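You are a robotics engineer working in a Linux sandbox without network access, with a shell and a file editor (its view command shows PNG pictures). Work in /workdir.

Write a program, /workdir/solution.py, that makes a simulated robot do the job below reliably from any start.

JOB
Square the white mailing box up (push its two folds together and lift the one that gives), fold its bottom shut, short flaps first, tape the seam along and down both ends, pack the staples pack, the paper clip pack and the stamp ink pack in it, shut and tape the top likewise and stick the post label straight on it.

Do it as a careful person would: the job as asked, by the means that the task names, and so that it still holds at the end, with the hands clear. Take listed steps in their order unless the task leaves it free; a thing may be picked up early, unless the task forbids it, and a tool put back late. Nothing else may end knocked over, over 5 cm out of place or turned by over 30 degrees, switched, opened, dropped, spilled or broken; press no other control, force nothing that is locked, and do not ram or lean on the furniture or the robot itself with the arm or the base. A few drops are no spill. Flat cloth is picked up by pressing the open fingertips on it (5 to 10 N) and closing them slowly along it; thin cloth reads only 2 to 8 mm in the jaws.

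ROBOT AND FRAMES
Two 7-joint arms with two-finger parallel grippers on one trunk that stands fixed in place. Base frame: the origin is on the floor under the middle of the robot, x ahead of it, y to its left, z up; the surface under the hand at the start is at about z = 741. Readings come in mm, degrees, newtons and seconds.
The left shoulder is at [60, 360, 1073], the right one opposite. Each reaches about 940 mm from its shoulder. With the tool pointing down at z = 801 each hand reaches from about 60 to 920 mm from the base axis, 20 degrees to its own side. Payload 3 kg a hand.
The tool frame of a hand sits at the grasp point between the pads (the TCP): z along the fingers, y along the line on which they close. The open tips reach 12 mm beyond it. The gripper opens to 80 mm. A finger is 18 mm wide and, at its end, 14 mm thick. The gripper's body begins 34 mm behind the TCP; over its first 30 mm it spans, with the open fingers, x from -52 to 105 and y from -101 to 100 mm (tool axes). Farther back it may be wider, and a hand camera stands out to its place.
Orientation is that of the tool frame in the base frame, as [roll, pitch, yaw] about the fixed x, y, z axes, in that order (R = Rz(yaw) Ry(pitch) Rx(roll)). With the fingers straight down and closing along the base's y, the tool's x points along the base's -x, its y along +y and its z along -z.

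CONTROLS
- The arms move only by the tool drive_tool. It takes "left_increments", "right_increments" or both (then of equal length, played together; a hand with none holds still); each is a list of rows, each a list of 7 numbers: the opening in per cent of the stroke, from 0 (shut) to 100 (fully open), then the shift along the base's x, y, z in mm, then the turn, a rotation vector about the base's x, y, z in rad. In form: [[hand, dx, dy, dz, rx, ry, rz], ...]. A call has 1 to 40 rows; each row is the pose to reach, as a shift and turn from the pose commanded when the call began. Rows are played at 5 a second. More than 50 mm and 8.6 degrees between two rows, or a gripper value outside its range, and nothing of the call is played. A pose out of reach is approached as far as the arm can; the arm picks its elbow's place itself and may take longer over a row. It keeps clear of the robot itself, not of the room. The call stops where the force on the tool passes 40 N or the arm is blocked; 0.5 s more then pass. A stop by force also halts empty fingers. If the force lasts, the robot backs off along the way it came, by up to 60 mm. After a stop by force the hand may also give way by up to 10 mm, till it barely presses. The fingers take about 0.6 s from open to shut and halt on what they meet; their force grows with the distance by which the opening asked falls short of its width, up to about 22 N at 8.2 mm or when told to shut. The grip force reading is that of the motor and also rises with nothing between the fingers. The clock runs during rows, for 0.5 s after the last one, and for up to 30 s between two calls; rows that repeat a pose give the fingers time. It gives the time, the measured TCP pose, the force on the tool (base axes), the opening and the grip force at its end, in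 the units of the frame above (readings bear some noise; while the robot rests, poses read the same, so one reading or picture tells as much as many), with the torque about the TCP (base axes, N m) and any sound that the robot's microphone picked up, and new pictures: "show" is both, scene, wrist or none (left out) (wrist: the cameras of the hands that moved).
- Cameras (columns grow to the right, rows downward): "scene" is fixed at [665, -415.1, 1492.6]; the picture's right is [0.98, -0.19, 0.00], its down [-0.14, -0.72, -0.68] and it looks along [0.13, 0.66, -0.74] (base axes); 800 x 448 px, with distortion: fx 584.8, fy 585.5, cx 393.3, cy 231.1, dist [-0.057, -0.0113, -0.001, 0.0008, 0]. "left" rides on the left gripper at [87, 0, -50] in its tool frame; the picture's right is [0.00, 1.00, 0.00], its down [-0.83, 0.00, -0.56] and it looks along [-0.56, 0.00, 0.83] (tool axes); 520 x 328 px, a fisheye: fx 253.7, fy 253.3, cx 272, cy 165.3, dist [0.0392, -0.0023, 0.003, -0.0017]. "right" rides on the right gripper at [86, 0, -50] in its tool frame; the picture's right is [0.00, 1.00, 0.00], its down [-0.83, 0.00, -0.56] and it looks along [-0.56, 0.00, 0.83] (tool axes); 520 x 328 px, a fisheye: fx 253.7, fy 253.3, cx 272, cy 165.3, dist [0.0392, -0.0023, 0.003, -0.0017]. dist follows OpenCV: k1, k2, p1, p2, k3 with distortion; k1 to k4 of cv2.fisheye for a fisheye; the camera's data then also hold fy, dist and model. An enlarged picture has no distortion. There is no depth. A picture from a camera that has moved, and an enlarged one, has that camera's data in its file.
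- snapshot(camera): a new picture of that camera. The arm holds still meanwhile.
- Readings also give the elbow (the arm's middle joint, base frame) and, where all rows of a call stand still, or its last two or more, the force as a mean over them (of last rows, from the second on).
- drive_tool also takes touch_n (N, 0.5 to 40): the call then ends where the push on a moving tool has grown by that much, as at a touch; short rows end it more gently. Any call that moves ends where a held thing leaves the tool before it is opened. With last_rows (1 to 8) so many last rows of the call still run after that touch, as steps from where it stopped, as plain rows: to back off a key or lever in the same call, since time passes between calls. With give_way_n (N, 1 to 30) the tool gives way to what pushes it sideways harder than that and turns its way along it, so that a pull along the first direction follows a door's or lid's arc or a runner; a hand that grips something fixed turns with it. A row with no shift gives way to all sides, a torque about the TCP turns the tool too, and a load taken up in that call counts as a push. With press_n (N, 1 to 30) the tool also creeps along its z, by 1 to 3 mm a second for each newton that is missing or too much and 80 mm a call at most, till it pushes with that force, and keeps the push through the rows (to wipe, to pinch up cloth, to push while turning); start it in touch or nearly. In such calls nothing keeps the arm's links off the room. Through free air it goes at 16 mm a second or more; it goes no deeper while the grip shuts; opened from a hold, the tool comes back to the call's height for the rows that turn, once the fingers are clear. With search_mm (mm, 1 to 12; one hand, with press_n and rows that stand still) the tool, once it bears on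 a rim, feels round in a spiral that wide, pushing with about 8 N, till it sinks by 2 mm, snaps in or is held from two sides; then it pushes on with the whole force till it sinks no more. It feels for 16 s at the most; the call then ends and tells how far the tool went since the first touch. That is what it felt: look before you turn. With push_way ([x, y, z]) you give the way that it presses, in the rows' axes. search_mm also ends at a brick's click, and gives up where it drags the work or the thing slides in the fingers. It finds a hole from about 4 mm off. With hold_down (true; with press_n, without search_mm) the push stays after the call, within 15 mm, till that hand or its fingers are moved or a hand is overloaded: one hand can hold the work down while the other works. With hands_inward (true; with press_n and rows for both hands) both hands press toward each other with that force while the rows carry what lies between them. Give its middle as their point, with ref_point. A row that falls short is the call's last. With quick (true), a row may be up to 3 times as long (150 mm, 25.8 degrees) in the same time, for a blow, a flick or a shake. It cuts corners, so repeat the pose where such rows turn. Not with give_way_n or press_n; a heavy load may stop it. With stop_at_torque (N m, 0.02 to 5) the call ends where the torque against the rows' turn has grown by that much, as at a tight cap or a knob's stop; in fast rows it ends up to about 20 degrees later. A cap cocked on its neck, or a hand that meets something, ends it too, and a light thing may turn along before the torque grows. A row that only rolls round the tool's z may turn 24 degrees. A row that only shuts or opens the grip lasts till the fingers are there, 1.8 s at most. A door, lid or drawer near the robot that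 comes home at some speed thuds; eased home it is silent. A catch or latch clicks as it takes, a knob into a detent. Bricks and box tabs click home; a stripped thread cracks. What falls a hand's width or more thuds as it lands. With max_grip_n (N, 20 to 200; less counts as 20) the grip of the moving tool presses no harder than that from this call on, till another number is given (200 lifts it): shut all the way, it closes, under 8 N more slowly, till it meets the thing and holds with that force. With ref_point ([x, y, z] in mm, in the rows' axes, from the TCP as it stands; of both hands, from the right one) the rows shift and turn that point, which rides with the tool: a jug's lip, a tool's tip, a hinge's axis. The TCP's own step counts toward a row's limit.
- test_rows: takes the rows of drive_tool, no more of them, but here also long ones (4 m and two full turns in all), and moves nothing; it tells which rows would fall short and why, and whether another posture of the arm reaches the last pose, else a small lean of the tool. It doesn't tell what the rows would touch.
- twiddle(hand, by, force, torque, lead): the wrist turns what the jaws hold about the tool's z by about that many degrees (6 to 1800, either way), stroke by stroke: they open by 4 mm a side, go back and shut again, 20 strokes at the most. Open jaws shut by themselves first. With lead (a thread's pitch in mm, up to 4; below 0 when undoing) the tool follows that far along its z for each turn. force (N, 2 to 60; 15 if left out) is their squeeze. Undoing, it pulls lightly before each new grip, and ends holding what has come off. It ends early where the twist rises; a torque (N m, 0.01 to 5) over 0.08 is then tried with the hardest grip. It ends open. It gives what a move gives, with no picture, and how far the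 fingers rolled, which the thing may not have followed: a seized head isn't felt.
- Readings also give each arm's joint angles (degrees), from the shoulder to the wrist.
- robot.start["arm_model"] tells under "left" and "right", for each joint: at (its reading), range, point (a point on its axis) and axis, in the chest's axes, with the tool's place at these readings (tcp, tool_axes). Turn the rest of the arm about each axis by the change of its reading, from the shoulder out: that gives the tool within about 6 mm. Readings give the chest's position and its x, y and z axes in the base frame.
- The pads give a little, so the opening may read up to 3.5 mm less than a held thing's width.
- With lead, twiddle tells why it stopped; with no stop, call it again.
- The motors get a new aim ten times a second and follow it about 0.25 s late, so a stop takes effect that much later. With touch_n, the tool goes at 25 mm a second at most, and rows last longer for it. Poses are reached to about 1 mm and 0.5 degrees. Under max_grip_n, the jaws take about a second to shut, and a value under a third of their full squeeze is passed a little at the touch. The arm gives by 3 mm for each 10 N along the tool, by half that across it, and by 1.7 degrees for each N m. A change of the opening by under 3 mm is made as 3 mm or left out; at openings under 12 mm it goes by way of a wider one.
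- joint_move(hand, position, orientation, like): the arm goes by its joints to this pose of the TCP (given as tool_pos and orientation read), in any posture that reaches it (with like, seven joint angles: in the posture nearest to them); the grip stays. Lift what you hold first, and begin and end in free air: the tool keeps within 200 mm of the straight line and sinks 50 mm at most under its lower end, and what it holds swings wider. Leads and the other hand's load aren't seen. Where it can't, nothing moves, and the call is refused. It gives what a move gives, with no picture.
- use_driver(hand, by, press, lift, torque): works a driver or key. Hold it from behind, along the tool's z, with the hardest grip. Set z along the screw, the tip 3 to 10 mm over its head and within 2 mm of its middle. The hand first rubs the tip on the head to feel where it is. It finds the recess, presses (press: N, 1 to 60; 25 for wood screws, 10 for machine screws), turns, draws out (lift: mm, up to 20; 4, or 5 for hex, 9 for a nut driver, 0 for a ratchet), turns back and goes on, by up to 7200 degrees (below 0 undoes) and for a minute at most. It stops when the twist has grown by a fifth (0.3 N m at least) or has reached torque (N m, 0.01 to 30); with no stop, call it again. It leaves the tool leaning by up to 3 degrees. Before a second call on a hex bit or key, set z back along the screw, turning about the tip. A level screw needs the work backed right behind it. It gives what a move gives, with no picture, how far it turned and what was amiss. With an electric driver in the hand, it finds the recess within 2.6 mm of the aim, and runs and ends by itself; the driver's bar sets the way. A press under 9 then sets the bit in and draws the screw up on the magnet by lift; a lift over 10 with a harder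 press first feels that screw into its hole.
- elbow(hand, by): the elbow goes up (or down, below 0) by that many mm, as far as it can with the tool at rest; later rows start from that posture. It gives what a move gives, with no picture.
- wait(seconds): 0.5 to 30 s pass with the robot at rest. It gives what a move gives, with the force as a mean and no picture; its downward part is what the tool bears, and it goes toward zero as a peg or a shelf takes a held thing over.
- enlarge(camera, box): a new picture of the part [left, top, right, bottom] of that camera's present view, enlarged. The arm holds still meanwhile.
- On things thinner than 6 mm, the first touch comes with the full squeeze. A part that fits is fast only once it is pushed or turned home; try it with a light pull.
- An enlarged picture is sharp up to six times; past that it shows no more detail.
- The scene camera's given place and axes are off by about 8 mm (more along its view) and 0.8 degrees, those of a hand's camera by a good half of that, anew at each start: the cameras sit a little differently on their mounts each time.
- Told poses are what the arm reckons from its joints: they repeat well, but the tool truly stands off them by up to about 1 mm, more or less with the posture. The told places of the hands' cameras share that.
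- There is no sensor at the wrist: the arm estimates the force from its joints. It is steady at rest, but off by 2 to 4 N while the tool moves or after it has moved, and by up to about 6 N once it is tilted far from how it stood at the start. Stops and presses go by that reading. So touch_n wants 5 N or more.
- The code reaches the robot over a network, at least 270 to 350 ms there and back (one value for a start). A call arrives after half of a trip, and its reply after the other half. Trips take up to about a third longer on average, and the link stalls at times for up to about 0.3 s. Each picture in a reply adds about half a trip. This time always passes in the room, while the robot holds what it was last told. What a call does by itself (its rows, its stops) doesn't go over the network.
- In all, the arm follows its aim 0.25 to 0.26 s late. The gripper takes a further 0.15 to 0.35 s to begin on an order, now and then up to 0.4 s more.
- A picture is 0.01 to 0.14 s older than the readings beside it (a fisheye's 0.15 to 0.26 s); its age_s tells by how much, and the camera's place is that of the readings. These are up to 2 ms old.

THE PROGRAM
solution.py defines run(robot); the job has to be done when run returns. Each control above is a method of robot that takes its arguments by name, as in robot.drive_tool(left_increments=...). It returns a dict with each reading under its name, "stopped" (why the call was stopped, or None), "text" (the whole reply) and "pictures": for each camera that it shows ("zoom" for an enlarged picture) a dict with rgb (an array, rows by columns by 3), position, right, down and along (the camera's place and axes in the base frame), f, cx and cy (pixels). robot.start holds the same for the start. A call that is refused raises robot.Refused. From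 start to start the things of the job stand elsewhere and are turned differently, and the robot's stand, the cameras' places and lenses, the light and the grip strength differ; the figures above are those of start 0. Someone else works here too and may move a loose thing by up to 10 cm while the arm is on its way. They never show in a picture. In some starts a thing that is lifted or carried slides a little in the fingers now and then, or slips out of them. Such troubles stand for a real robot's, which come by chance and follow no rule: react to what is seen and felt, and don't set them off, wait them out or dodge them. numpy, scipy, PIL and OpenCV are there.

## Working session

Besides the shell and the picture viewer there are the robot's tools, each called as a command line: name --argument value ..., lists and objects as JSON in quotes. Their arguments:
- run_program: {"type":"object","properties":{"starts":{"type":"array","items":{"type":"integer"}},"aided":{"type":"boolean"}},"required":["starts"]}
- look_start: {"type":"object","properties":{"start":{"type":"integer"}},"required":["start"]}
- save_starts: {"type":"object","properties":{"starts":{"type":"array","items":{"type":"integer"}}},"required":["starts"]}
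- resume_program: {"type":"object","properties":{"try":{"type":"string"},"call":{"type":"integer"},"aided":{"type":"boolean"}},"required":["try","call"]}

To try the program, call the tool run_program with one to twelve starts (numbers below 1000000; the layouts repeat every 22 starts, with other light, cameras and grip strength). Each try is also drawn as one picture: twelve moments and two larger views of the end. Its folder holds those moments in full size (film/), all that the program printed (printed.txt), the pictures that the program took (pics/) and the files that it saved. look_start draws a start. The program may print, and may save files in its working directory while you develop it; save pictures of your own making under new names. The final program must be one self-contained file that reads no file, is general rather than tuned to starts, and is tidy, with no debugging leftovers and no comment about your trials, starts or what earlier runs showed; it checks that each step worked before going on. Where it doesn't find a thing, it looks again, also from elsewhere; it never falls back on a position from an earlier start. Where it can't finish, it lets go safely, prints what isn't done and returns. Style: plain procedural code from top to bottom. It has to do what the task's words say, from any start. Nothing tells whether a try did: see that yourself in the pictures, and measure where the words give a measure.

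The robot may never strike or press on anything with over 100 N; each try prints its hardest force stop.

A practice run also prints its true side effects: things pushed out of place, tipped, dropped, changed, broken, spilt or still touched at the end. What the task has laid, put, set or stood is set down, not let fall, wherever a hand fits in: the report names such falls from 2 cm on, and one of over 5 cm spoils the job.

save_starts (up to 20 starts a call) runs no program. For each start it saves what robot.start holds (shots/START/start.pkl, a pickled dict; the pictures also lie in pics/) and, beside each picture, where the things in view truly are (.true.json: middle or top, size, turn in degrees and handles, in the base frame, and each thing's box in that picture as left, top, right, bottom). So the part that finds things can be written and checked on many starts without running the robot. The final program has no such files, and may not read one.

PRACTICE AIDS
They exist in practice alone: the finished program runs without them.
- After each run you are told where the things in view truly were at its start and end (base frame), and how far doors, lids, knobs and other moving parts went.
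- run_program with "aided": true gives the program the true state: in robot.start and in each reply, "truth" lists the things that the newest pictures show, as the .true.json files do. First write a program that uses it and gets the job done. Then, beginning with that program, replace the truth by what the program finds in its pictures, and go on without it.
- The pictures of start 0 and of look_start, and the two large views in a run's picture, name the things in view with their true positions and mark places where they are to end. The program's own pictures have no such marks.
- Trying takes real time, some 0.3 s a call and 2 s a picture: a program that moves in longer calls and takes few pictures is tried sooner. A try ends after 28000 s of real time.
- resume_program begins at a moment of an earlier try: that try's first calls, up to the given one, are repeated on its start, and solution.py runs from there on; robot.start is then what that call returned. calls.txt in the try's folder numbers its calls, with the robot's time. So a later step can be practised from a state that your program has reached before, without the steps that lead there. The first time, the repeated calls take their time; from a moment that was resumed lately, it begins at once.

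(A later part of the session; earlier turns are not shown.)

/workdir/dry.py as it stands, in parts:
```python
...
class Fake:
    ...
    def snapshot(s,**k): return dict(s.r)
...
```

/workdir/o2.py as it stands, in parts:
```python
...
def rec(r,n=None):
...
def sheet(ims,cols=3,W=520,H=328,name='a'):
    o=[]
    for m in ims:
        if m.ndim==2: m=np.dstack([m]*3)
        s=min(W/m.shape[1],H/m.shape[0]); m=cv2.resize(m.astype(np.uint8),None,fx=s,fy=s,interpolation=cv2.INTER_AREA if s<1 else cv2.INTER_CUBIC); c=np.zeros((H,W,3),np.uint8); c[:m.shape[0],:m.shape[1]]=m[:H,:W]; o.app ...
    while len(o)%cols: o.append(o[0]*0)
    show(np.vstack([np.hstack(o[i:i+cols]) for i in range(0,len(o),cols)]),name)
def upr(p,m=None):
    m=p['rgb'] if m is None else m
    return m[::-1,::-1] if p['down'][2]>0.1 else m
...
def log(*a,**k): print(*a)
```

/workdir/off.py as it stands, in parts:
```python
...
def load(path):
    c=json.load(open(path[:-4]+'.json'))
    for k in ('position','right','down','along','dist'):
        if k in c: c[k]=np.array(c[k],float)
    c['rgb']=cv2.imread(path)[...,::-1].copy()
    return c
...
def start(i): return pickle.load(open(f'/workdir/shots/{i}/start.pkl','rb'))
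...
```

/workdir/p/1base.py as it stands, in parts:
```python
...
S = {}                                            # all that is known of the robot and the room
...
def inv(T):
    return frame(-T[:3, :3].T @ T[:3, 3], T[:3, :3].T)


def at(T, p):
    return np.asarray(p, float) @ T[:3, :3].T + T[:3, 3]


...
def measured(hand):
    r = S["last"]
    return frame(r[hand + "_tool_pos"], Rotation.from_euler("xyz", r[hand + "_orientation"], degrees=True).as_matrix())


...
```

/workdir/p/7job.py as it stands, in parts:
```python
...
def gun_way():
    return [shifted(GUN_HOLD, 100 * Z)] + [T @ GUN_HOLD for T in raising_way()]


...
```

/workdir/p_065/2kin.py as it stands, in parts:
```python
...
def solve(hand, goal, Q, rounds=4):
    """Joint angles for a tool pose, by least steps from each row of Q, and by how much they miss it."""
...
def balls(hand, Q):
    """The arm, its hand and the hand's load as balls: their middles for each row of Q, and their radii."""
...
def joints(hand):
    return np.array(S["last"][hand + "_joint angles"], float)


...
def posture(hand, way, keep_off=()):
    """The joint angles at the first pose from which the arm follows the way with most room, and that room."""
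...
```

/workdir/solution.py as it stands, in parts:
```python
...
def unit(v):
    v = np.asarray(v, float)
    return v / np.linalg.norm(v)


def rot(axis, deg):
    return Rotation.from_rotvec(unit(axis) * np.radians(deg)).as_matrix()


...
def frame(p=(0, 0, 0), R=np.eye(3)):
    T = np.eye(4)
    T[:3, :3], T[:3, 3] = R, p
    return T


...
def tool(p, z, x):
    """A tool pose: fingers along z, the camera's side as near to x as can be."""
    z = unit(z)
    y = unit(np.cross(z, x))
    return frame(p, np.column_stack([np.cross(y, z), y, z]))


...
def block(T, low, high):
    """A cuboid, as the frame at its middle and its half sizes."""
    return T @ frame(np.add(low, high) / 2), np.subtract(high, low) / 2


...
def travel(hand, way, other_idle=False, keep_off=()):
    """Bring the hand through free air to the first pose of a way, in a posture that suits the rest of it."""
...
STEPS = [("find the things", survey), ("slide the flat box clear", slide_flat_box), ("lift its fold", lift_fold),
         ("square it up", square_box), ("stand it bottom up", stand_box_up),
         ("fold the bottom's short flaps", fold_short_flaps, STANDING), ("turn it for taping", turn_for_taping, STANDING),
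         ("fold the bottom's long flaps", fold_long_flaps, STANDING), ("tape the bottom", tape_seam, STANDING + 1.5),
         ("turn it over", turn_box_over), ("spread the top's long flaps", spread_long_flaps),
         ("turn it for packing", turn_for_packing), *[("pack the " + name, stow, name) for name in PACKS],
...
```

```bash
cd /workdir && cat o2.py | head -50; cat p/dev.py | cut -c1-200; ls runs/069_start14 | head -80 | tr '\n' ' '
```

```text
import os; os.environ['OMP_NUM_THREADS']='1'; os.environ['OPENBLAS_NUM_THREADS']='1'
import json,glob,pickle,sys,time
for f in sorted(glob.glob("/workdir/p/[0-9]*.py")): exec(compile(open(f).read().split("STEPS = [")[0],f,"exec"))
np.set_printoptions(precision=1, suppress=True, linewidth=200)
_o=open('/workdir/off.py').read(); exec(_o[_o.index('def load'):_o.index("exec(open('/workdir/src/kin")])
_dv=open('/workdir/src/dev.py').read(); exec(_dv[_dv.index('ROOMS='):_dv.index('def solid')])
_d=start(9); S.update(model=_d['arm_model'],chest=_d['chest position'],solids={},held={},grip={'left':60,'right':60},last=dict(_d))
def devroom(i):
    Rm=S["room"]=np.array(ROOMS[i])
    S["solids"]={"table":[block(Rm,[530,-640,-40],[1300,555,0])],"wall":[block(Rm,[-900,540,-800],[1500,900,1500])]}
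    return Rm
def rec(r,n=None):
    f=r if n is None else sorted(glob.glob('/workdir/runs/%03d_start%s/rec*.pkl'%tuple(map(int,r.split('_')))))[n-1 if n>0 else n]
    d=pickle.load(open(f,'rb')); S.update(d['S']); S['last']=d['last']
    if 'held' not in d['S']:
        S['held']={}
        if 'form' in S: S['form']['taped']=S['form']['upper'][0]>85
        for k in ('at','solids'):
            if 'label' in S[k]: S[k]['label feeder']=S[k].pop('label')
        if d['name']=='label': d['name']='label feeder'
    for p in d['pics']: p['rgb']=cv2.imdecode(p['rgb'],1)
    return d
def sheet(ims,cols=3,W=520,H=328,name='a'):
    o=[]
    for m in ims:
        if m.ndim==2: m=np.dstack([m]*3)
        s=min(W/m.shape[1],H/m.shape[0]); m=cv2.resize(m.astype(np.uint8),None,fx=s,fy=s,interpolation=cv2.INTER_AREA if s<1 else cv2.INTER_CUBIC); c=np.zeros((H,W,3),np.uint8); c[:m.shape[0],:m.shape[1]]=m[:H,:W]; o.append(c)
    while len(o)%cols: o.append(o[0]*0)
    show(np.vstack([np.hstack(o[i:i+cols]) for i in range(0,len(o),cols)]),name)
def upr(p,m=None):
    m=p['rgb'] if m is None else m
    return m[::-1,::-1] if p['down'][2]>0.1 else m
def dev(d):
    S.setdefault('mount',{c:np.zeros(6) for c in ('left','right','scene')}); out=[]
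    for p in d['pics']:
        for k in ('position','right','down','along'): p[k]=np.array(p[k],float)
        p.setdefault('model','plain'); q=develop(p,p['name'])
        if d['kind']=='calib' and p['name']!='scene' and 'arms' not in p:
            M=inv(frame((87,0,-50),np.column_stack([Y,(-.83,0,-.56),(-.56,0,.83)]))); b=hand_balls(80)[-4:]; q['arms']=np.c_[at(q['told']@M,b[:,:3]),b[:,3]+3]
        if 'arms' in p: q['arms']=p['arms']
        out.append(q)
    return out
def overlay(p,blocks,others=[],s=2,sp=4,crop=True,hidden=False):
    m=cv2.resize(p['rgb'],None,fx=s,fy=s,interpolation=cv2.INTER_CUBIC); P,Dn=marked(outline(blocks,sp),blocks); v=in_view(p,P,blocks+others)
    if v.any():
        uv,ac,ch=edge_profiles(p,P[v],Dn[v],3); off,cl=peaks(ch); g=(cl*np.exp(-(off/1.5)**2)).max(1); uv=((uv+.5)*s-.5).round().astype(int)
        for (x,y),k in zip(uv,g): m[y:y+1+(s>1),x:x+1+(s>1)]=(0,255,0) if k>.4 else (255,0,255)
        if crop: lo=np.maximum(uv.min(0)-25,0); hi=uv.max(0)+25; m=m[lo[1]:hi[1],lo[0]:hi[0]]
    return upr(p,m).copy()
_dv=open('/workdir/p/dev.py').read(); exec(_dv[_dv.index('def true_pose'):_dv.index('def record')]); D={}


# ---- DEV ----
import pickle, base64, zlib, traceback, time
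np.set_printoptions(precision=1, suppress=True, linewidth=200)
D = {"calls": 0, "T": {}, "n": 0, "t0": time.time()}
def log(*a, loud=False):
    if D.get("dry"): print(*a)
    with open("log.txt", "a") as f: print(D["calls"], "!!" * bool(loud), *a, file=f)
def extra(reply):
    return " | ".join(l for l in reply["text"].split("\n") if not l.startswith(("clock", "left_", "right_", "chest")) and "joints allow" not in l and "so far" not in l)
def st(tag="", hands=HANDS):
    r = S["last"]
    log(tag, " ".join("%s %s F%s w%.1f" % (h[0].upper(), np.array(r[h + "_tool_pos"]), force(h), width(h)) for h in hands), extra(r)[:200])
def gs(B):
    G = inv(B) @ measured("right") @ inv(S["held"]["right"][1]); C = inv(B) @ S["aim"]["right"] @ inv(S["held"]["right"][1])
    log(" gun cmd", C[:3, 3], "is", G[:3, 3], "F", force("right") @ B[:3, :3], "FL", force("left") @ B[:3, :3], "w", width("right"), "M %.2f" % (np.array(S["last"]["right_ft_torque"]) @ B[:3, 1]), "t 
def truth():
    return D["T"]
def take_truth(r):
    for t in r.get("truth") or []:
        D["T"][t["name"].replace("white mailing ", "")] = dict(t, call=D["calls"])
        if t["name"] == "staples pack": D.setdefault("zt", t["foot_top_z"][0] - 8)
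def fresh():
    return {k: t for k, t in D["T"].items() if t["call"] >= D.get("moved", 0)}
def angles():
    return " ".join("%s=%.0f" % ("".join(w[:2] if w in ("back", "bottom") else w[0] for w in k.split()[1:]), t["now"]) for k, t in sorted(fresh().items(), key=lambda k: k[0].split()[2:] + k[0].split()
class Logged:
    def __init__(s, robot): s.robot = robot
    def __getattr__(s, k):
        f = getattr(s.robot, k)
        if k in ("start", "Refused"): return f
        def call(**a):
            D["calls"] += 1
            if k not in ("snapshot", "enlarge"): D["moved"] = D["calls"]
            r = f(**a); take_truth(r)
            x = extra(r)
            if k in ("drive_tool", "joint_move") and (r["stopped"] and "touch_n" not in a or "heard" in x and x.replace("rip", "").replace("snap", "").replace("heard:", "").strip(" ,|")): log("  !", D
            return r
        return call
_begin = begin
def begin(robot):
    _begin(Logged(robot)); take_truth(robot.start)
    if RESUME:
        s, d = pickle.loads(zlib.decompress(base64.b64decode(RESUME))); S.update(s); D.update(d, t0=time.time())
def dev_skip(i, words):
    if i < D.get("step", 0) or i > LAST: return True
    D["step"] = i
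    log("==", i, words, "call", D["calls"], "clock %.0f real %.0f cpu %.0f" % (S["last"]["clock"], time.time() - D["t0"], time.process_time()))
    pickle.dump(({k: v for k, v in S.items() if k not in ("robot", "last")}, D), open("state%d.pkl" % i, "wb"))
def dev_fail():
    log("".join(traceback.format_exc().splitlines(True)[1:])[-1200:]); st("at call %d" % D["calls"]); print("  call", D["calls"]); record("fail", None, pictures(["left", "right", "scene"])); log(angle
def dev_end():
    print("end: step", D["step"], "calls", D["calls"], "clock %.0f real %.0f" % (S["last"]["clock"], time.time() - D["t0"]))
    if LAST < 99: D["step"] += 1; pickle.dump(({k: v for k, v in S.items() if k not in ("robot", "last")}, D), open("state%d.pkl" % D["step"], "wb"))
    return LAST < 99
def off(A, B):
    e = inv(A) @ B; return np.r_[e[:3, 3], (heading(e[:3, 0]) + 90) % 180 - 90]
def seen(name, pics, match, F, form, kind):
    G = true_pose(name) if "zt" in D else None
    fl = lambda f: np.r_[f["shear"], f["upper"]]
    e = off(G, F) if G is not None else None
    log(" ", kind, name, "rec", D["n"] + 1, "%.2f" % match, "moved", off(S["at"][name], F)[[0, 1, 3]] if name in S["at"] else None, "err", e,
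        *((fl(form).round(), (fl(form) - fl(true_form())).round() if "zt" in D else "") if name == "box" else ()),
        loud=D["step"] > 0 and (match < .45 or kind != "check" and e is not None and np.abs(e[[0, 1, 3]]).max() > 4))
    record(kind, name, pics if D["step"] else [], fit=(match, F, form))
def fallen(name, pics, match, F):
    t = fresh().get({"tape gun": "red tape gun"}.get(name, name), {})
    if F is not None: log("  fallen", name, "rec", D["n"] + 1, "%.2f" % match, "at", at(F, (-141.5, 50.5, 0) if name == "tape gun" else (0, 0, S["size"][name][2] / 2)), "true", t.get("centre"), "up", 
def held(hand, pics, x, match):
    log("  held", S["held"][hand][0], "rec", D["n"] + 1, "%.2f" % match, x); record("held", None, pics, x=x)
def surveyed(pics):
    log("surveyed z err", S["at"]["table"][2, 3] - D.get("zt", np.nan)); record("calib", "box", pics, all=dict(D["T"]))
def true_pose(name):
    T = fresh(); zt = D["zt"]
    if name == "box":
        if "box" not in T and S["form"]["stance"] == "lying" and "box back wall" in T:
            b = T["box back wall"]; ax = -np.array(b["axis"]); F = frame([*b["centre"][:2], zt], rot(Z, heading(ax)))
            return F @ frame(150 * cos(180 - b["now"]) * Y)
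        if "box" not in T: return None
        b = T["box"]; c = np.array(b["centre"]); stance = S["form"]["stance"]
        if stance == "lying": return frame([*c[:2], zt], rot(Z, b["yaw"] + 90))
        n = rot(Z, b["yaw"]) @ Y if stance != "on end" else S["at"]["box"][:3, 1]
        if stance == "on end":
            ax = [np.array(t["axis"]) for k, t in T.items() if k.endswith("wall") and "axis" in t]
            if ax: n = np.cross(Z, ax[0])
        ref = np.array(T["box back wall"]["centre"]) if "box back wall" in T else S["at"]["box"][:3, 3]
        n = unit(n) * np.sign(n @ (ref - c))
        m = (c + T["box back wall"]["centre"]) / 2 if "box back wall" in T else c + 77 * n
        F = frame([*m[:2], zt], rot(Z, heading(n) + 90))
        return F @ frame(R=rot(Z, 180 * (F[:3, 0] @ S["at"]["box"][:3, 0] < 0)))
    key = {"tape gun": "red tape gun", "label feeder": "post label", "label": "post label", "board": "order board"}.get(name, name)
    if key not in T: return None
    t = T[key]; c = t["centre"]
    if name == "tape gun": return frame([*c[:2], zt + 29], rot(Z, t["yaw"])) @ frame((141.5, -50.5, 0))
    if name == "label": return frame(c, rot(Z, t["yaw"] + 90))
    if name == "label feeder": return frame([*c[:2], zt + 75], rot(Z, t["yaw"] + 90)) @ frame((-50, 0, 0))
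    if name == "board": return frame([*c[:2], zt], rot(Z, t["yaw"] + 90))
    return frame([*c[:2], t["foot_top_z"][0] + 0.3], rot(Z, t["yaw"] + 90 * (name == "paper clip pack")))
def true_form():
    T = fresh(); form = dict(S["form"], upper=list(S["form"]["upper"]))
    if form["stance"] == "lying":
        for k, s in (("box left wall", 1), ("box right wall", 1), ("box back wall", -1)):
            if k in T: form["shear"] = 90 + s * (T[k]["now"] - 90)
    elif form["stance"] != "on end":
        F = true_pose("box")
        for k, t in T.items():
            if k.endswith("bottom flap" if form["stance"] == "standing" else "top flap") and F is not None:
                form["upper"][int(round(heading(at(inv(F), t["pivot"])) / 90) + 1) % 4] = t["now"]
    return form
def record(kind, name, pics, **more):
    D["n"] += 1
    if D.get("dry"): return
    P = [dict(p, rgb=cv2.imencode(".png", p["rgb"])[1]) for p in pics]
    P = [{k: v for k, v in p.items() if not (isinstance(v, np.ndarray) and v.size > 1e4 and k != "rgb") and k != "maps"} for p in P]
    pickle.dump(dict(kind=kind, name=name, pics=P, S={k: v for k, v in S.items() if k not in ("robot", "last")}, last={k: v for k, v in S["last"].items() if k not in ("pictures", "truth")},
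                     T=fresh(), pose=true_pose(name) if name and "zt" in D else None, form=true_form() if "form" in S and "zt" in D else None, step=D.get("step"), call=D["calls"], zt=D.get("zt"), **mo
def sync():
    S["aim"] = {h: measured(h) for h in HANDS}; S["grip"] = {h: width(h) for h in HANDS}
calls.txt film film.png log.txt pics printed.txt rec027.pkl rec028.pkl rec029.pkl rec030.pkl rec031.pkl rec032.pkl rec033.pkl rec034.pkl rec035.pkl rec036.pkl rec037.pkl rec038.pkl rec039.pkl rec040.pkl rec041.pkl rec042.pkl rec043.pkl rec044.pkl rec045.pkl rec046.pkl rec047.pkl rec048.pkl rec049.pkl rec050.pkl rec051.pkl rec052.pkl rec053.pkl rec054.pkl rec055.pkl rec056.pkl rec057.pkl rec058.pkl rec059.pkl rec060.pkl rec061.pkl rec062.pkl rec063.pkl rec064.pkl rec065.pkl rec066.pkl rec067.pkl rec068.pkl rec069.pkl rec070.pkl rec071.pkl rec072.pkl rec073.pkl rec074.pkl rec075.pkl rec076.pkl rec077.pkl rec078.pkl rec079.pkl rec080.pkl rec081.pkl rec082.pkl rec083.pkl rec084.pkl rec085.pkl rec086.pkl rec087.pkl rec088.pkl rec089.pkl rec090.pkl rec091.pkl solution.py state8.pkl state9.pkl 
```

```bash
cd /workdir && cat > /tmp/a.py <<'E'
exec(open('/workdir/o2.py').read())
ims=[]
for n in (29,59,64):
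    d=rec('/workdir/runs/069_start14/rec%03d.pkl'%n); print(d['kind'],d['call'],d['last']['right_joint angles'],d['last']['right_orientation'])
    ims+=[upr(p) if p['name']!='scene' else p['rgb'] for p in d['pics'][1:]]
sheet(ims,2,480,290)
E
python3 /tmp/a.py
```

```text
fail 231 [-39.4, 64.1, 2.1, 72.5, 82.1, 136.5, 54.6] [-5.7, -60.9, -81.6]
fail 433 [-32.4, 55.1, -12.7, 74.0, 95.0, 158.1, -2.6] [56.7, -17.2, -152.7]
fail 465 [-42.4, 16.3, 41.3, 124.3, -15.3, 46.4, -86.4] [178.0, 0.0, -84.8]
```

View /workdir/v/a.png

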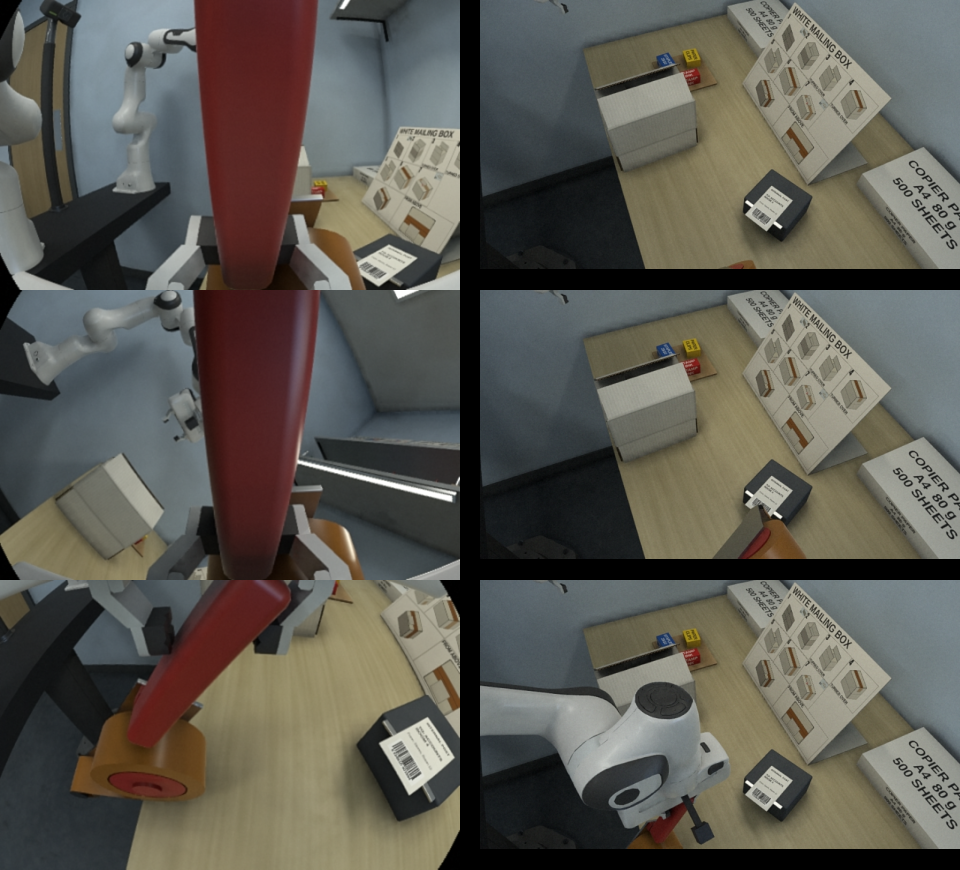

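```bash
cd /workdir && cat > /tmp/a.py <<'E'
exec(open('/workdir/o2.py').read())
for n,p in ((29,(629.4,-547.3,966.6)),(59,(581.5,-579.2,1096.5))):
    d=rec('/workdir/runs/069_start14/rec%03d.pkl'%n)
    T=measured('right'); T[:3,3]=p
    q=solve('right',T,joints('right'),20)[0]
    P,r=balls('right',q); print(q); print(np.c_[at(inv(S['at']['table']),P[0]),r][[0,1,4,5,6,7,8,9,23,24,25]])
print(at(inv(S['at']['table']),d['pics'][2]['position'] if 'position' in d['pics'][2] else d['pics'][2]['told'][:3,3]))
ims=[]
for s in (14,3,9):
    d=start(s); p=d['pictures']['right']; ims.append(p['rgb'][::-1,::-1])
ims.append(cv2.imread(sorted(glob.glob('/workdir/runs/069_start14/film/*'))[-1])[...,::-1])
print(sorted(glob.glob('/workdir/runs/069_start14/film/*'))[-3:])
sheet(ims,2,520,328)
E
python3 /tmp/a.py
```

```text
[[-39.4  64.2   2.1  72.4  82.1 136.5  54.7]]
[[ -174.6 -1054.2   404.5    60. ]
 [ -235.  -1138.8   401.1    60. ]
 [ -108.9 -1164.7   398.5    60. ]
 [  -63.  -1195.1   340.5    60. ]
 [    4.4 -1233.9   338.3    52. ]
 [   69.8 -1274.    300.8    46. ]
 [  115.3 -1304.7   235.7    58. ]
 [   63.2 -1278.7   180.9    58. ]
 [  124.2 -1183.7   167.8    48. ]
 [  128.7 -1236.    138.7    50. ]
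 [  132.8 -1283.9   112.1    50. ]]
[[-32.4  55.  -12.7  74.   95.  158.1  -2.7]]
[[ -176.9 -1033.5   445.3    60. ]
 [ -238.2 -1115.4   464.1    60. ]
 [ -112.5 -1142.7   467.     60. ]
 [  -67.6 -1187.4   418.1    60. ]
 [   -7.7 -1236.2   427.6    52. ]
 [   53.  -1290.7   402.3    46. ]
 [   98.  -1336.6   346.5    58. ]
 [   55.7 -1310.5   283.7    58. ]
 [  106.  -1208.8   292.2    48. ]
 [  122.9 -1257.    260.7    50. ]
 [  138.4 -1301.2   231.9    50. ]]
[   47.  -1176.1   785.7]
['/workdir/runs/069_start14/film/09_1172s.png', '/workdir/runs/069_start14/film/10_1357s.png', '/workdir/runs/069_start14/film/11_1466s.png']
```

View /workdir/v/a.png

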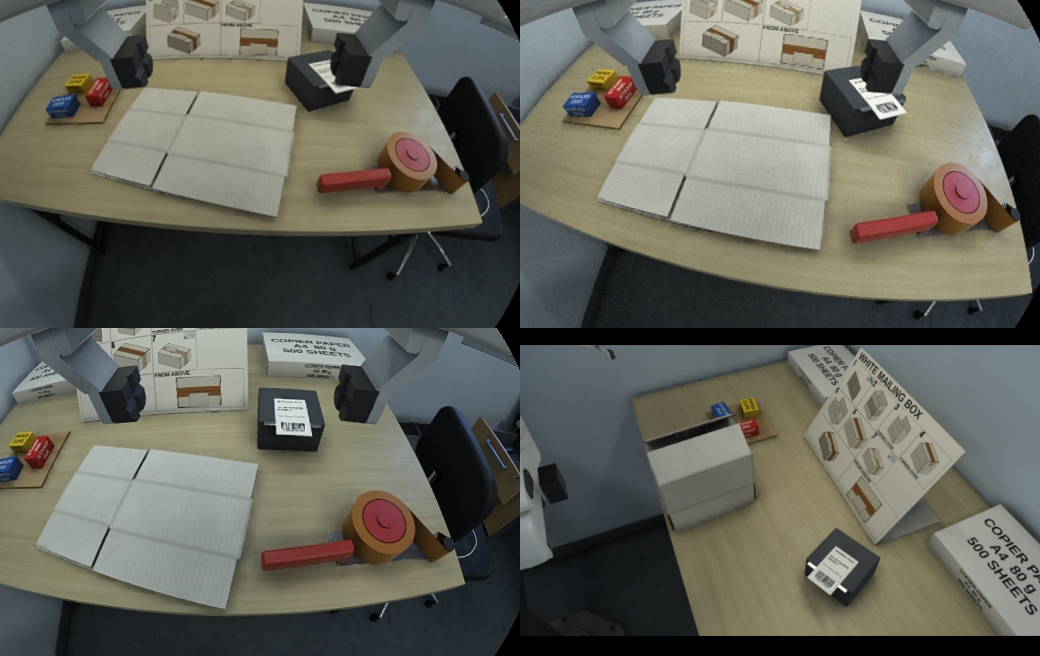

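```bash
cd /workdir && cat b.py && cat > exp/h1.py <<'E'

def side():
    S.update(at={}, solids={})
    for i,(p,az,sl) in enumerate((((450,-150,1150),-90,5),((650,-100,1100),-110,5),((350,-150,1100),-60,10))):
        sight = unit((-.56, 0, .83))
        R = rot(Z, az) @ rot(Y, sl - 56) @ tool(0 * Z, -Z, -X)[:3, :3]
        S["solids"]={"table":[block(np.eye(4),(300,-1000,0),(1500,1000,850))]}
        with suppress(Trouble): travel("right",[frame(p,R)])
        S["robot"].snapshot(camera="right")
STEPS[:] = [("side", side)]
E
python3 b.py see last=0 && cat exp/h1.py >> solution.py && python3 -c "import ast;ast.parse(open('/workdir/solution.py').read())"
```

```text
# usage: b.py [final|see] [last=N] [run_start step]
import sys,glob,re,pickle,base64,zlib,py_compile,os
open('/workdir/solution.py','w').write('def run(robot): print("BUILD FAILED")\n'); a=sys.argv[1:]; mode=a.pop(0); last=99
if a and a[0].startswith('last='): last=int(a.pop(0)[5:])
s="".join(open(f).read() for f in sorted(glob.glob('/workdir/p/[0-9]*.py')))
if mode=='final': s="".join(l for l in s.splitlines(True) if not l.rstrip().endswith('# DEV'))
else:
    res=None
    if a:
        k=a[0].split('_'); d=glob.glob('/workdir/runs/%03d_start%s'%(int(k[0]),k[1] if k[1:] else '*'))[0]; raw=open(d+'/state%s.pkl'%a[1],'rb').read(); res=base64.b64encode(zlib.compress(raw))
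        print("resume",os.path.basename(d),"call",pickle.loads(raw)[1]["calls"])
    dev=open('/workdir/p/dev.py').read()+"RESUME=%r\nLAST=%d\n"%(res,last)
    k=s.index("STEPS = ["); s=s[:k]+dev+"\n\n"+s[k:]
open('/workdir/solution.py','w').write(s); py_compile.compile('/workdir/solution.py',doraise=True)
```

run_program --starts '[14]' --aided true

```text
start 14: the program ran to its end; ended at 21 s after 13 calls; force stops 0; side effects: none; picture: runs/070_start14/film.png
truly, at the start (base frame, mm): staples pack middle [811.0, 267.0, 759.0], turned -89.0 degrees; white mailing box inside top [687.0, -6.0, 812.0], turned -103.0 degrees; paper clip pack middle [901.0, 262.0, 757.0], turned -99.0 degrees; stamp ink pack middle [851.0, 169.0, 760.0], turned -5.0 degrees; post label middle [825.0, -370.0, 809.0], turned -68.0 degrees; white mailing box back bottom flap middle [609.0, -142.0, 745.0], turned to 0.0 degrees (shut 90.0, open 0.0); white mailing box right bottom flap middle [605.0, -177.0, 738.0], turned to -0.0 degrees (shut 90.0, open 0.0); white mailing box back wall middle [696.0, -163.0, 745.0], turned to 178.0 degrees (shut 90.0, open 0.0); white mailing box right wall middle [687.0, -197.0, 738.0], turned to 2.0 degrees (shut 90.0, open 0.0); white mailing box front bottom flap middle [644.0, 4.0, 735.0], turned to 0.0 degrees (shut 90.0, open 0.0); white mailing box left bottom flap middle [656.0, 37.0, 742.0], turned to 0.0 degrees (shut 90.0, open 0.0); white mailing box right top flap middle [770.0, -216.0, 738.0], turned to -0.0 degrees (shut 90.0, open 0.0); white mailing box back top flap middle [782.0, -183.0, 745.0], turned to 0.0 degrees (shut 90.0, open 0.0); red tape gun middle [625.0, -457.0, 763.0], turned -85.0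 degrees
truly, at the end (base frame, mm): white mailing box middle [730.0, -17.0, 735.0], turned -103.0 degrees; staples pack middle [811.0, 267.0, 759.0], turned -89.0 degrees; white mailing box inside top [687.0, -6.0, 812.0], turned -103.0 degrees; paper clip pack middle [901.0, 262.0, 757.0], turned -99.0 degrees; stamp ink pack middle [851.0, 169.0, 760.0], turned -5.0 degrees; post label middle [825.0, -370.0, 809.0], turned -68.0 degrees; white mailing box left bottom flap middle [656.0, 37.0, 742.0], turned to 0.0 degrees (shut 90.0, open 0.0); white mailing box front bottom flap middle [644.0, 4.0, 735.0], turned to 0.0 degrees (shut 90.0, open 0.0); white mailing box back bottom flap middle [609.0, -142.0, 745.0], turned to 0.0 degrees (shut 90.0, open 0.0); white mailing box right bottom flap middle [605.0, -177.0, 738.0], turned to -0.0 degrees (shut 90.0, open 0.0)
truly, parts that move: white mailing box back bottom flap turns from 90 (shut) to 0 (open) degrees: 0 at the start, 0 to 0 on the way, 0 at the end; white mailing box right bottom flap turns from 90 (shut) to 0 (open) degrees: -0 at the start, -0 to -0 on the way, -0 at the end; white mailing box back wall turns from 90 (shut) to 0 (open) degrees: 178 at the start, 178 to 178 on the way, 178 at the end; white mailing box right wall turns from 90 (shut) to 0 (open) degrees: 2 at the start, 2 to 2 on the way, 2 at the end; white mailing box front bottom flap turns from 90 (shut) to 0 (open) degrees: 0 at the start, 0 to 0 on the way, 0 at the end; white mailing box left bottom flap turns from 90 (shut) to 0 (open) degrees: 0 at the start, 0 to 0 on the way, 0 at the end; white mailing box right top flap turns from 90 (shut) to 0 (open) degrees: -0 at the start, -0 to -0 on the way, -0 at the end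; white mailing box back top flap turns from 90 (shut) to 0 (open) degrees: 0 at the start, 0 to 0 on the way, 0 at the end
end: step 0 calls 13 clock 20 real 12
```

```bash
cd /workdir && ls runs/070_start14/pics && cat > /tmp/a.py <<'E'
exec(open('/workdir/o2.py').read())
d=rec('/workdir/runs/069_start14/rec029.pkl'); Tb=S['at']['table']
ims=[]
for f in sorted(glob.glob('/workdir/runs/070_start14/pics/*right.png'))[-3:]:
    j=json.load(open(f[:-4]+'.json')); m=cv2.imread(f)[...,::-1].copy()
    def pr(P):
        P=np.atleast_2d(P)-j['position']; c=np.c_[P@j['right'],P@j['down'],P@j['along']]
        K=np.array([[j['f'],0,j['cx']],[0,j['fy'],j['cy']],[0,0,1.]]); return cv2.fisheye.projectPoints(c[None].astype(float),np.zeros(3),np.zeros(3),K,np.array(j['dist']))[0][0]
    for p,c in (((133,-1334,112),(255,0,0)),((115,-1363,236),(255,255,0)),((53,-1336,402),(0,255,0)),((0,-1200,0),(255,0,255))):
        cv2.circle(m,tuple(pr(at(Tb,p))[0].astype(int)),3,c,-1)
    ims.append(m[::-1,::-1] if j['down'][2]>0 else m)
sheet(ims,2,520,328)
E
python3 /tmp/a.py
```

```text
000_left.json
000_left.png
000_right.json
000_right.png
000_scene.json
000_scene.png
009_right.json
009_right.png
010_right.json
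010_right.png
016_right.json
016_right.png
```

View /workdir/v/a.png

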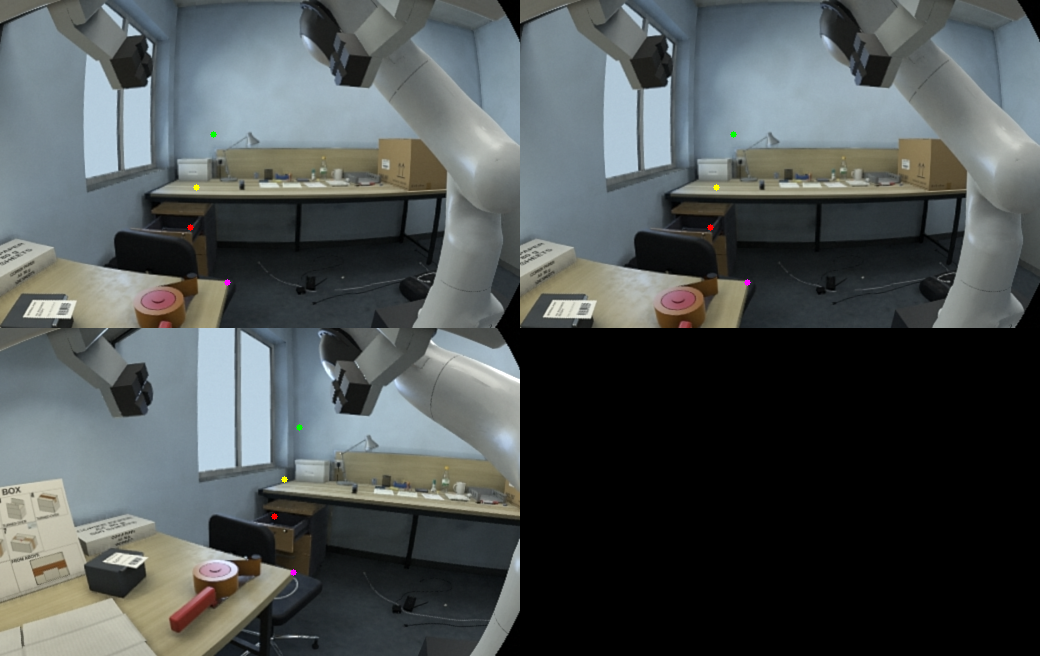

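```bash
cd /workdir && cat > /tmp/a.py <<'E'
exec(open('/workdir/o2.py').read())
import re
for d in sorted(glob.glob('/workdir/runs/06[35]_start*')):
    s,_=pickle.load(open(sorted(glob.glob(d+'/state[1-9].pkl'))[-1],'rb')); S.update(s); S['held']={}
    Q=[np.array(l.split('[')[1].split(']')[0].split(),float) for l in open(d+'/log.txt') if 'travel right [' in l]
    P,r=balls('right',np.array(Q)); P=at(inv(S['at']['table']),P); y=P[...,1]-r; k=np.unravel_index(y.argmin(),y.shape)
    way=[S['at']['tape gun']@T for T in gun_way()]; q=posture('right',way)[0]; QQ=[]
    for T in way: q=solve('right',T,q,10)[0][0]; QQ.append(q)
    P2,r=balls('right',np.array(QQ)); P2=at(inv(S['at']['table']),P2); y2=P2[...,1]-r; k2=np.unravel_index(y2.argmin(),y2.shape)
    print(d[-11:],'goal',y.min().round(),P[k].round(),'raise',y2.min().round(),P2[k2].round(), 'robot',at(inv(S['at']['table']),(0,0,0)).round())
E
python3 /tmp/a.py; sed -n 424,437p runs/069_start14/calls.txt | tr '\n' ';'; grep -n "def raising_way" -A12 p/3ways.py; grep -n "def swinging_way" -A14 p/3ways.py
```

```text
/063_start0 goal -1251.0 [ -414. -1191.   561.] raise -1220.0 [  157. -1170.   398.] robot [-507. -622. -740.]
/063_start1 goal -1234.0 [ -393. -1174.   438.] raise -1174.0 [   80. -1124.   298.] robot [-507. -522. -746.]
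063_start11 goal -1233.0 [ -304. -1173.   443.] raise -1169.0 [  168. -1119.   298.] robot [-536. -553. -738.]
/063_start2 goal -1222.0 [ -481. -1162.   519.] raise -1206.0 [  119. -1156.   318.] robot [-506. -519. -732.]
/063_start3 goal -1186.0 [  168. -1136.   403.] raise -1192.0 [  170. -1142.   298.] robot [-517. -549. -746.]
/063_start5 goal -1224.0 [ -468. -1164.   506.] raise -1211.0 [   56. -1161.   318.] robot [-530. -526. -749.]
/063_start6 goal -1211.0 [ -319. -1151.   460.] raise -1183.0 [   85. -1133.   298.] robot [-516. -527. -732.]
/063_start8 goal -1233.0 [ -500. -1173.   566.] raise -1214.0 [  170. -1164.   298.] robot [-558. -576. -734.]
/065_start0 goal -1252.0 [ -413. -1192.   560.] raise -1219.0 [  158. -1169.   298.] robot [-507. -622. -740.]
065_start10 goal -1243.0 [ -281. -1183.   455.] raise -1184.0 [   81. -1134.   298.] robot [-513. -640. -735.]
065_start12 goal -1066.0 [   57. -1039.   352.] raise -1174.0 [  165. -1124.   318.] robot [-527. -549. -748.]
065_start14 goal -1254.0 [ -453. -1194.   506.] raise -1209.0 [  114. -1159.   318.] robot [-543. -552. -733.]
065_start15 goal -1247.0 [ -428. -1187.   437.] raise -1201.0 [   98. -1151.   318.] robot [-510. -530. -747.]
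065_start16 goal -1207.0 [ -378. -1147.   399.] raise -1159.0 [   92. -1109.   298.] robot [-538. -539. -730.]
065_start17 goal -1259.0 [ -380. -1199.   461.] raise -1165.0 [  199. -1115.   298.] robot [-512. -553. -743.]
/065_start8 goal -1233.0 [ -500. -1173.   566.] raise -1213.0 [  173. -1163.   298.] robot [-558. -576. -734.]
424 1013.6 s snapshot;425 1014.2 s snapshot;426 1014.7 s snapshot;427 1016.2 s drive_tool;428 1016.5 s snapshot;429 1020.7 s drive_tool;430 1022.9 s joint_move;431 1025.0 s joint_move;432 1026.1 s drive_tool;433 1026.5 s snapshot;434 1028.5 s joint_move;435 1029.5 s drive_tool;436 1030.0 s snapshot;437 1042.0 s joint_move;105:def raising_way():
106-    """The gun's poses from lying to hanging. Its head stays on the table at first, or its weight would turn it in the jaws."""
107-    stages = [(a, 0) for a in range(0, 61, 10)] + [(60, 20), (60, 100)]
108-    return [frame((175 * (cos(a) - 1), 0, 8 * sin(a) + 28 * (cos(a) - 1) + up), rot(Y, a)) for a, up in stages]
109-
110-
111-def swinging_way(F, camera, lean=0, roll=0):
112-    """The hand comes to the end of the lying gun's handle and goes up with it, while the gun turns between the pads."""
113-    ahead = unit(F[:3, 0] * (1, 1, 0))
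114-    upright = tool(at(F, (-278, 33, 0)), -Z, camera * np.cross(F[:3, 1], Z))
115-    grasp = tool(upright[:3, 3], F[2, 1] * F[:3, 1] - Z, upright[:3, 0]) @ frame(R=rot(Y, lean) @ rot(X, roll))
116-    return [grasp @ frame(-90 * Z)] + [shifted(between(grasp, upright, a / 60), (290 - 290 * cos(a) + 29 * sin(a)) * ahead
117-                                               + (290 * sin(a) + 29 * cos(a) - 29) * Z) for a in range(0, 61, 12)]
111:def swinging_way(F, camera, lean=0, roll=0):
112-    """The hand comes to the end of the lying gun's handle and goes up with it, while the gun turns between the pads."""
113-    ahead = unit(F[:3, 0] * (1, 1, 0))
114-    upright = tool(at(F, (-278, 33, 0)), -Z, camera * np.cross(F[:3, 1], Z))
115-    grasp = tool(upright[:3, 3], F[2, 1] * F[:3, 1] - Z, upright[:3, 0]) @ frame(R=rot(Y, lean) @ rot(X, roll))
116-    return [grasp @ frame(-90 * Z)] + [shifted(between(grasp, upright, a / 60), (290 - 290 * cos(a) + 29 * sin(a)) * ahead
117-                                               + (290 * sin(a) + 29 * cos(a) - 29) * Z) for a in range(0, 61, 12)]
118-
119-
120-def gun_at(x, z, tilt):
121-    """The hanging gun with its roller in the seam's plane."""
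122-    u = X * sin(tilt) - Z * cos(tilt)
123-    return frame((x, 0, z), np.column_stack([u, np.cross(-Y, u), -Y]))
124-
125-
```

```bash
cd /workdir && cat p/6find.py; grep -n "def turned" -A5 p/1base.py; cat sub.py
```

```text
def drum(x, y, radius, low, high, colour, count=6):
    side = radius * np.tan(np.pi / 2 / count)
    return [(block(frame((x, y, 0), rot(Z, 180 * i / count)), (-radius, -side, low), (radius, side, high)), colour) for i in range(count)]


def looks(name, form=None):
    """A thing's parts and their colours, in its own frame."""
    if name == "tape gun":
        handle = block(np.eye(4), (-291, 23, -13.5), (-163, 43, 13.5))
        ribbon = block(frame((-10.7, -5.4, 0), rot(Z, 117)), (0, -0.4, -24), (96, 0.4, 24))
        plate = [(block(frame((x, y, -29), rot(Z, turn)), 0 * Z, (length, breadth, 2.5)), "")
                 for x, y, turn, length, breadth in ((-180, 17, 0, 106, 57), (-180, 17, -4.6, 138, 36), (-11, 17, 138, 85, 28))]
        return ([(handle, "red"), (ribbon, "tape")] + plate + drum(-103.6, 59.6, 53.2, -23, 23, "tape")
                + drum(-103.6, 59.6, 36.6, -24, 24, "red") + drum(0, 0, 12, -25, 25, "tape", 4))
    colours = {"box": ["card"] * 12 + ["tape"], "label feeder": ["dark", "paper"], "label": ["paper"], "leaflet": ["card"],
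               "board": ["board"], "staples pack": ["blue"], "paper clip pack": ["yellow"], "stamp ink pack": ["red"]}
    return list(zip(shape(name, form), colours[name]))


def moved(F, x):
    return level(F) @ frame((x[0], x[1], 0), rot(Z, x[2])) @ inv(level(F)) @ F


def around(F, xs, ys, turns):
    places = np.array([moved(F, (0, 0, turn)) for turn in turns])[:, None].repeat(len(xs) * len(ys), 1)
    places[:, :, :3, 3] = at(level(F), [(x, y, 0) for x in xs for y in ys])
    return places.reshape(-1, 4, 4)


def all_over(name):
    """Places for a thing all over the table."""
    height, step, turns = {"tape gun": (29, 20, range(-138, -40, 8)), "label feeder": (75, 20, range(-48, 49, 8)),
                           "box": (0, 25, range(-48, 49, 8) if S["form"]["stance"] == "lying" else range(-90, 90, 10)),
                           "leaflet": (0, 20, range(-18, 19, 6)), "board": (0, 20, range(-18, 19, 6))}.get(name, (8, 15, range(0, 180, 20)))
    if name == "tape gun" and name in S["at"]:
        step, turns = 25, range(0, 360, 12)
    return around(shifted(S["at"]["table"], height * Z), range(0, 520, step), range(-1200, 0, step), turns)


def flaps_free(form):
    return form["stance"] in ("standing", "upright") and not form["taped"]


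def hiding(name):
    """The blocks that may hide a thing."""
    return solids("table", "room", "board", "label", name, *["wings"] * (name == "box")) + carried()


def settle(name, F, pics, form):
    """Fit a thing that stands about there; gives how well it fits, its place and the box's form."""
    own = [b for b, colour in looks(name)]
    start, spread = [0, 0, 0], [12, 12, 6]
    if name == "box":
        start += [form["shear"]] + form["upper"]
        spread += [0.01 if form["shear"] < 5 else 5 if form["stance"] == "lying" else 3] + [8 if flaps_free(form) else 0.01] * 4
    if name in PACKS and F[2, 3] < S["at"]["table"][2, 3] + 14:
        F = shifted(F, (S["at"]["table"][2, 3] - F[2, 3]) * Z)
        F = shifted(F, 8 * Z * (distance(F[:3, 3], S["solids"].get("board", [])) < 2))

    def form_of(x):
        return dict(form, shear=x[3], upper=list(x[4:])) if name == "box" else form

    def model(x):
        return [(moved(F, x) @ T, half) for T, half in (shape(name, form_of(x)) if name == "box" else own)], S["mount"]

    x, match = fit(model, start, spread, pics, hiding(name), spacing=6 if name in ("box", "leaflet") else 3.5)
    return match, moved(F, x), form_of(x)


def flap_angles(F, form, pics):
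    """Try each upper flap at all its angles and keep the one that the pictures show."""
    upper = list(form["upper"])
    for side in (0, 2, 1, 3):
        angles, worth = np.r_[upper[side], np.arange(-100, 111, 7)], []
        for angle in angles:
            blocks = [(F @ T, half) for T, half in shape("box", dict(form, upper=upper[:side] + [angle] + upper[side + 1:]))]
            flap = [blocks.pop(3 * side + 1)]
            worth.append(np.sum(matches(outline(flap, 8), flap, pics, blocks, 2.5) - 0.45) + 5 * (not worth))
        upper[side] = angles[np.argmax(worth)]
    return upper


def search(name, pics, places=None):
    """The best fit of a thing in the pictures, near its last place or at one of the places given."""
    fits, form = [], S["form"]
    if places is None:
        steps, turns = range(-120, 121, 15), range(-88, 89, 16) if name in PACKS else range(-40, 41, 8)
        fits, places = [settle(name, S["at"][name], pics, form)], around(S["at"][name], steps, steps, turns)
    favour = 0.05 * len(fits)
    fits += [settle(name, F, pics, form) for F in likely_places(looks(name), places, pics, 4)]
    if name == "box" and form["stance"] == "lying" and "box" in S["homes"] and max(found[0] for found in fits) < ENOUGH:
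        for other in [dict(form, shear=shear) for shear in (2, 14, 26, 45, 65, 90)]:
            fits += [settle(name, F, pics, other) for F in likely_places(looks(name, other), places, pics, 2)]
    match, F, form = max(fits, key=lambda found: found[0] + favour * (found is fits[0]))
    if name == "box" and flaps_free(form):
        upper = flap_angles(F, form, pics)
        if upper != form["upper"]:
            return settle(name, F, pics, dict(form, upper=upper))
    return match, F, form


def search_fallen(name, pics):
    """The best fit of a thing that has fallen: on any of its sides, on the table or on something else, and maybe askew."""
    def pose(x):
        return spot @ frame((x[0], x[1], x[3]), Rotation.from_rotvec((x[4], x[5], x[2]), degrees=True).as_matrix()) @ rest

    def model(x):
        return [(pose(x) @ T, half) for T, half in own], S["mount"]

    own, fits = [b for b, colour in looks(name)], []
    rim = marked(outline(own, 8), own)[0]
    if name in PACKS:
        sides, steps, turns = product((Z, Y, X), (4, 40)), range(-210, 211, 14), range(0, 180, 20)
    else:
        sides = product((Z, -Z, (.35, -.94, 0), (.11, .99, 0), (-.77, -.64, 0)), (0, 30))
        steps, turns = range(-280, 281, 20), range(0, 360, 12)
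    for up, height in sides:
        rest = inv(tool(rim.mean(0), up, X + 0.01 * Y))
        ground = frame((*middle_of(name)[:2], S["at"]["table"][2, 3] + height - at(rest, rim)[:, 2].min()))
        parts = [((rest @ T, half), colour) for (T, half), colour in looks(name)]
        for spot in likely_places(parts, around(ground, steps, steps, turns), pics, 2):
            x, match = fit(model, np.zeros(6), (12, 12, 8, 10, 7, 7), pics, hiding(name), (24, 24, 12, 12, 5, 4, 2.5, 2), 3.5)
            share = true_colours([((pose(x) @ T, half), colour) for (T, half), colour in looks(name)], pics)
            fits.append((match * min(1, share / 0.65), pose(x)))
            D.setdefault("fits", []).append("%.0f/%.0f" % (100 * match, 100 * share))  # DEV
    log("  fits", *D.pop("fits"))  # DEV
    return max(fits, key=lambda found: found[0])


def locate(name, pics, places=None, enough=ENOUGH):
    """Take note of where the pictures show a thing, if they do."""
    match, F, form = search(name, pics, places)
    seen(name, pics, match, F, form, "locate" if places is None else "all")  # DEV
    if match > enough:
        S["form"] = form
        put(name, F)
    return match > enough


def still_there(name, hands):
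    """Whether a thing is where it was; the place of a small one is made more exact."""
    pics = pictures([*hands] + ["scene"] * (name == "box"))
    match, F, form = search(name, pics)
    seen(name, pics, match, F, form, "check")  # DEV
    there = match > 0.8 * ENOUGH and close(F, S["at"][name], *((8, 4) if name == "box" else (12, 8)))
    if there and name != "box":
        put(name, F)
    return there


def seen_hold(hand, camera):
    """The hand's hold on its load as a camera shows it: the load may have slid and turned between the pads."""
    name, hold = S["held"][hand]

    def slid(x):
        return hold @ frame((x[0], 0, x[1]), rot(Y, x[2]))

    def model(x):
        return [(measured(hand) @ inv(slid(x)) @ T, half) for (T, half), colour in looks(name)], S["mount"]

    pics = pictures([camera])
    x, match = fit(model, [0, 0, 0], [4, 3, 5], pics, [], (40, 24, 12, 4, 2.5, 2), 2.5)
    held(hand, pics, x, match)  # DEV
    return slid(x) if match > 0.8 * ENOUGH else hold


def guess_white(pic):
    """The tones of white card in a camera, judged from the table's wood."""
    tones = pic["tones"][::2, ::2].reshape(-1, 3)
    tones = tones[tones[:, 0] > np.percentile(tones[:, 0], 98) - 0.7]
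    wood = tones[tones[:, 2] > np.percentile(tones[:, 2], 85)]
    return np.median(wood, 0) - (-0.3, 0.055, 0.185)


def find_table(pics, height):
    """The table's front left corner, where the wood ends at the floor and at the wall."""
    def rim(off, z):
        return [(off, y, z) for y in range(-1160, -20, 60)] + [(x, y, 0) for x in range(20, 380, 45) for y in (-off, off - 1200)]

    F = frame((525, 570, height))
    for xs, ys, turns, off in ((np.arange(-250, 251, 20),) * 2 + (np.arange(-27, 28, 2), 25), (np.arange(-32, 33, 4),) * 2 + (np.arange(-3, 3.1, 0.3), 6)):
        places = around(F, xs, ys, turns)
        worth = np.zeros(len(places))
        for pic in pics:
            maps = cv2.blur(cv2.merge([colour_map(pic, "wood"), open_view(pic)]), (7, 7))
            on, beside = (sample(maps, project(pic, at_each(places, P))) for P in (rim(off, 0), rim(-off, -27)))
            worth += np.sum((on - beside)[..., 0] * (on * beside)[..., 1], 1)
        F = places[np.argmax(worth)]
    log("table", F[:3, 3], heading(F[:, 0]), worth.max())  # DEV
    if worth.max() > 10:
        put("table", F)
        put("room", F)
    return worth.max() > 10


def calibrate(pics, doubt):
    """Fit the cameras' mounts, and their white, to the flat box, whose height is in doubt by that much."""
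    F, blocks = S["at"]["box"], shape("box")

    def place(x):
        return F @ frame(x[:3], rot(Z, x[3]))

    def model(x):
        return [(place(x) @ T, half) for T, half in blocks], dict(zip((*HANDS, "scene"), x[4:].reshape(3, 6)))

    spread = [30, 30, doubt, 10] + ([4.5] * 3 + [0.3] * 3) * 2 + [8, 8, 15, 0.6, 0.6, 0.6]
    x, match = fit(model, np.zeros(22), spread, pics, [], (10, 10, 10, 8, 5, 3, 2, 2))
    put("box", place(x))
    each = [matches(outline(blocks, 6), S["solids"]["box"], [pic], []) for pic in pics]
    log("calibrate", x[:4], "%.2f" % match, [(len(m), round(m.mean(), 2)) for m in each if len(m)], x[4:])  # DEV
    if min([match] + [found.mean() for found in each if len(found) > 100]) < ENOUGH:
        return False
    P = at(place(x), [(a, b, 10) for a in range(-100, 101, 20) for b in range(-240, 100, 20)])
    for camera in S["mount"]:
        tones = np.vstack([sample(pic["tones"], project(pic, P)[None])[0][in_view(pic, P, [])] for pic in pics if pic["name"] == camera])
        if len(tones) > 20:
            S["white"][camera] = np.median(tones, 0)
    for pic in pics:
        pic["maps"].clear()
    return True
92:def turned(T, axis, deg, about):
93-    R = rot(axis, deg)
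94-    return frame(about + R @ (T[:3, 3] - about), R @ T[:3, :3])
95-
96-
97-def level(F):
def sub(f,a,b,n=1):
    s=open(f).read(); assert s.count(a)>=1,(f,a); assert n==0 or s.count(a)==n,(f,a,s.count(a)); open(f,'w').write(s.replace(a,b))
def fn(f,name,new):
    """replace a whole top-level function"""
    import re
    s=open(f).read(); m=re.search(r'^def %s\(.*?(?=\n\n\n|\n*\Z)'%name,s,re.S|re.M); assert m,name
    open(f,'w').write(s[:m.start()]+new.strip('\n')+s[m.end():] if new else s[:m.start()]+s[m.end()+3:])
```

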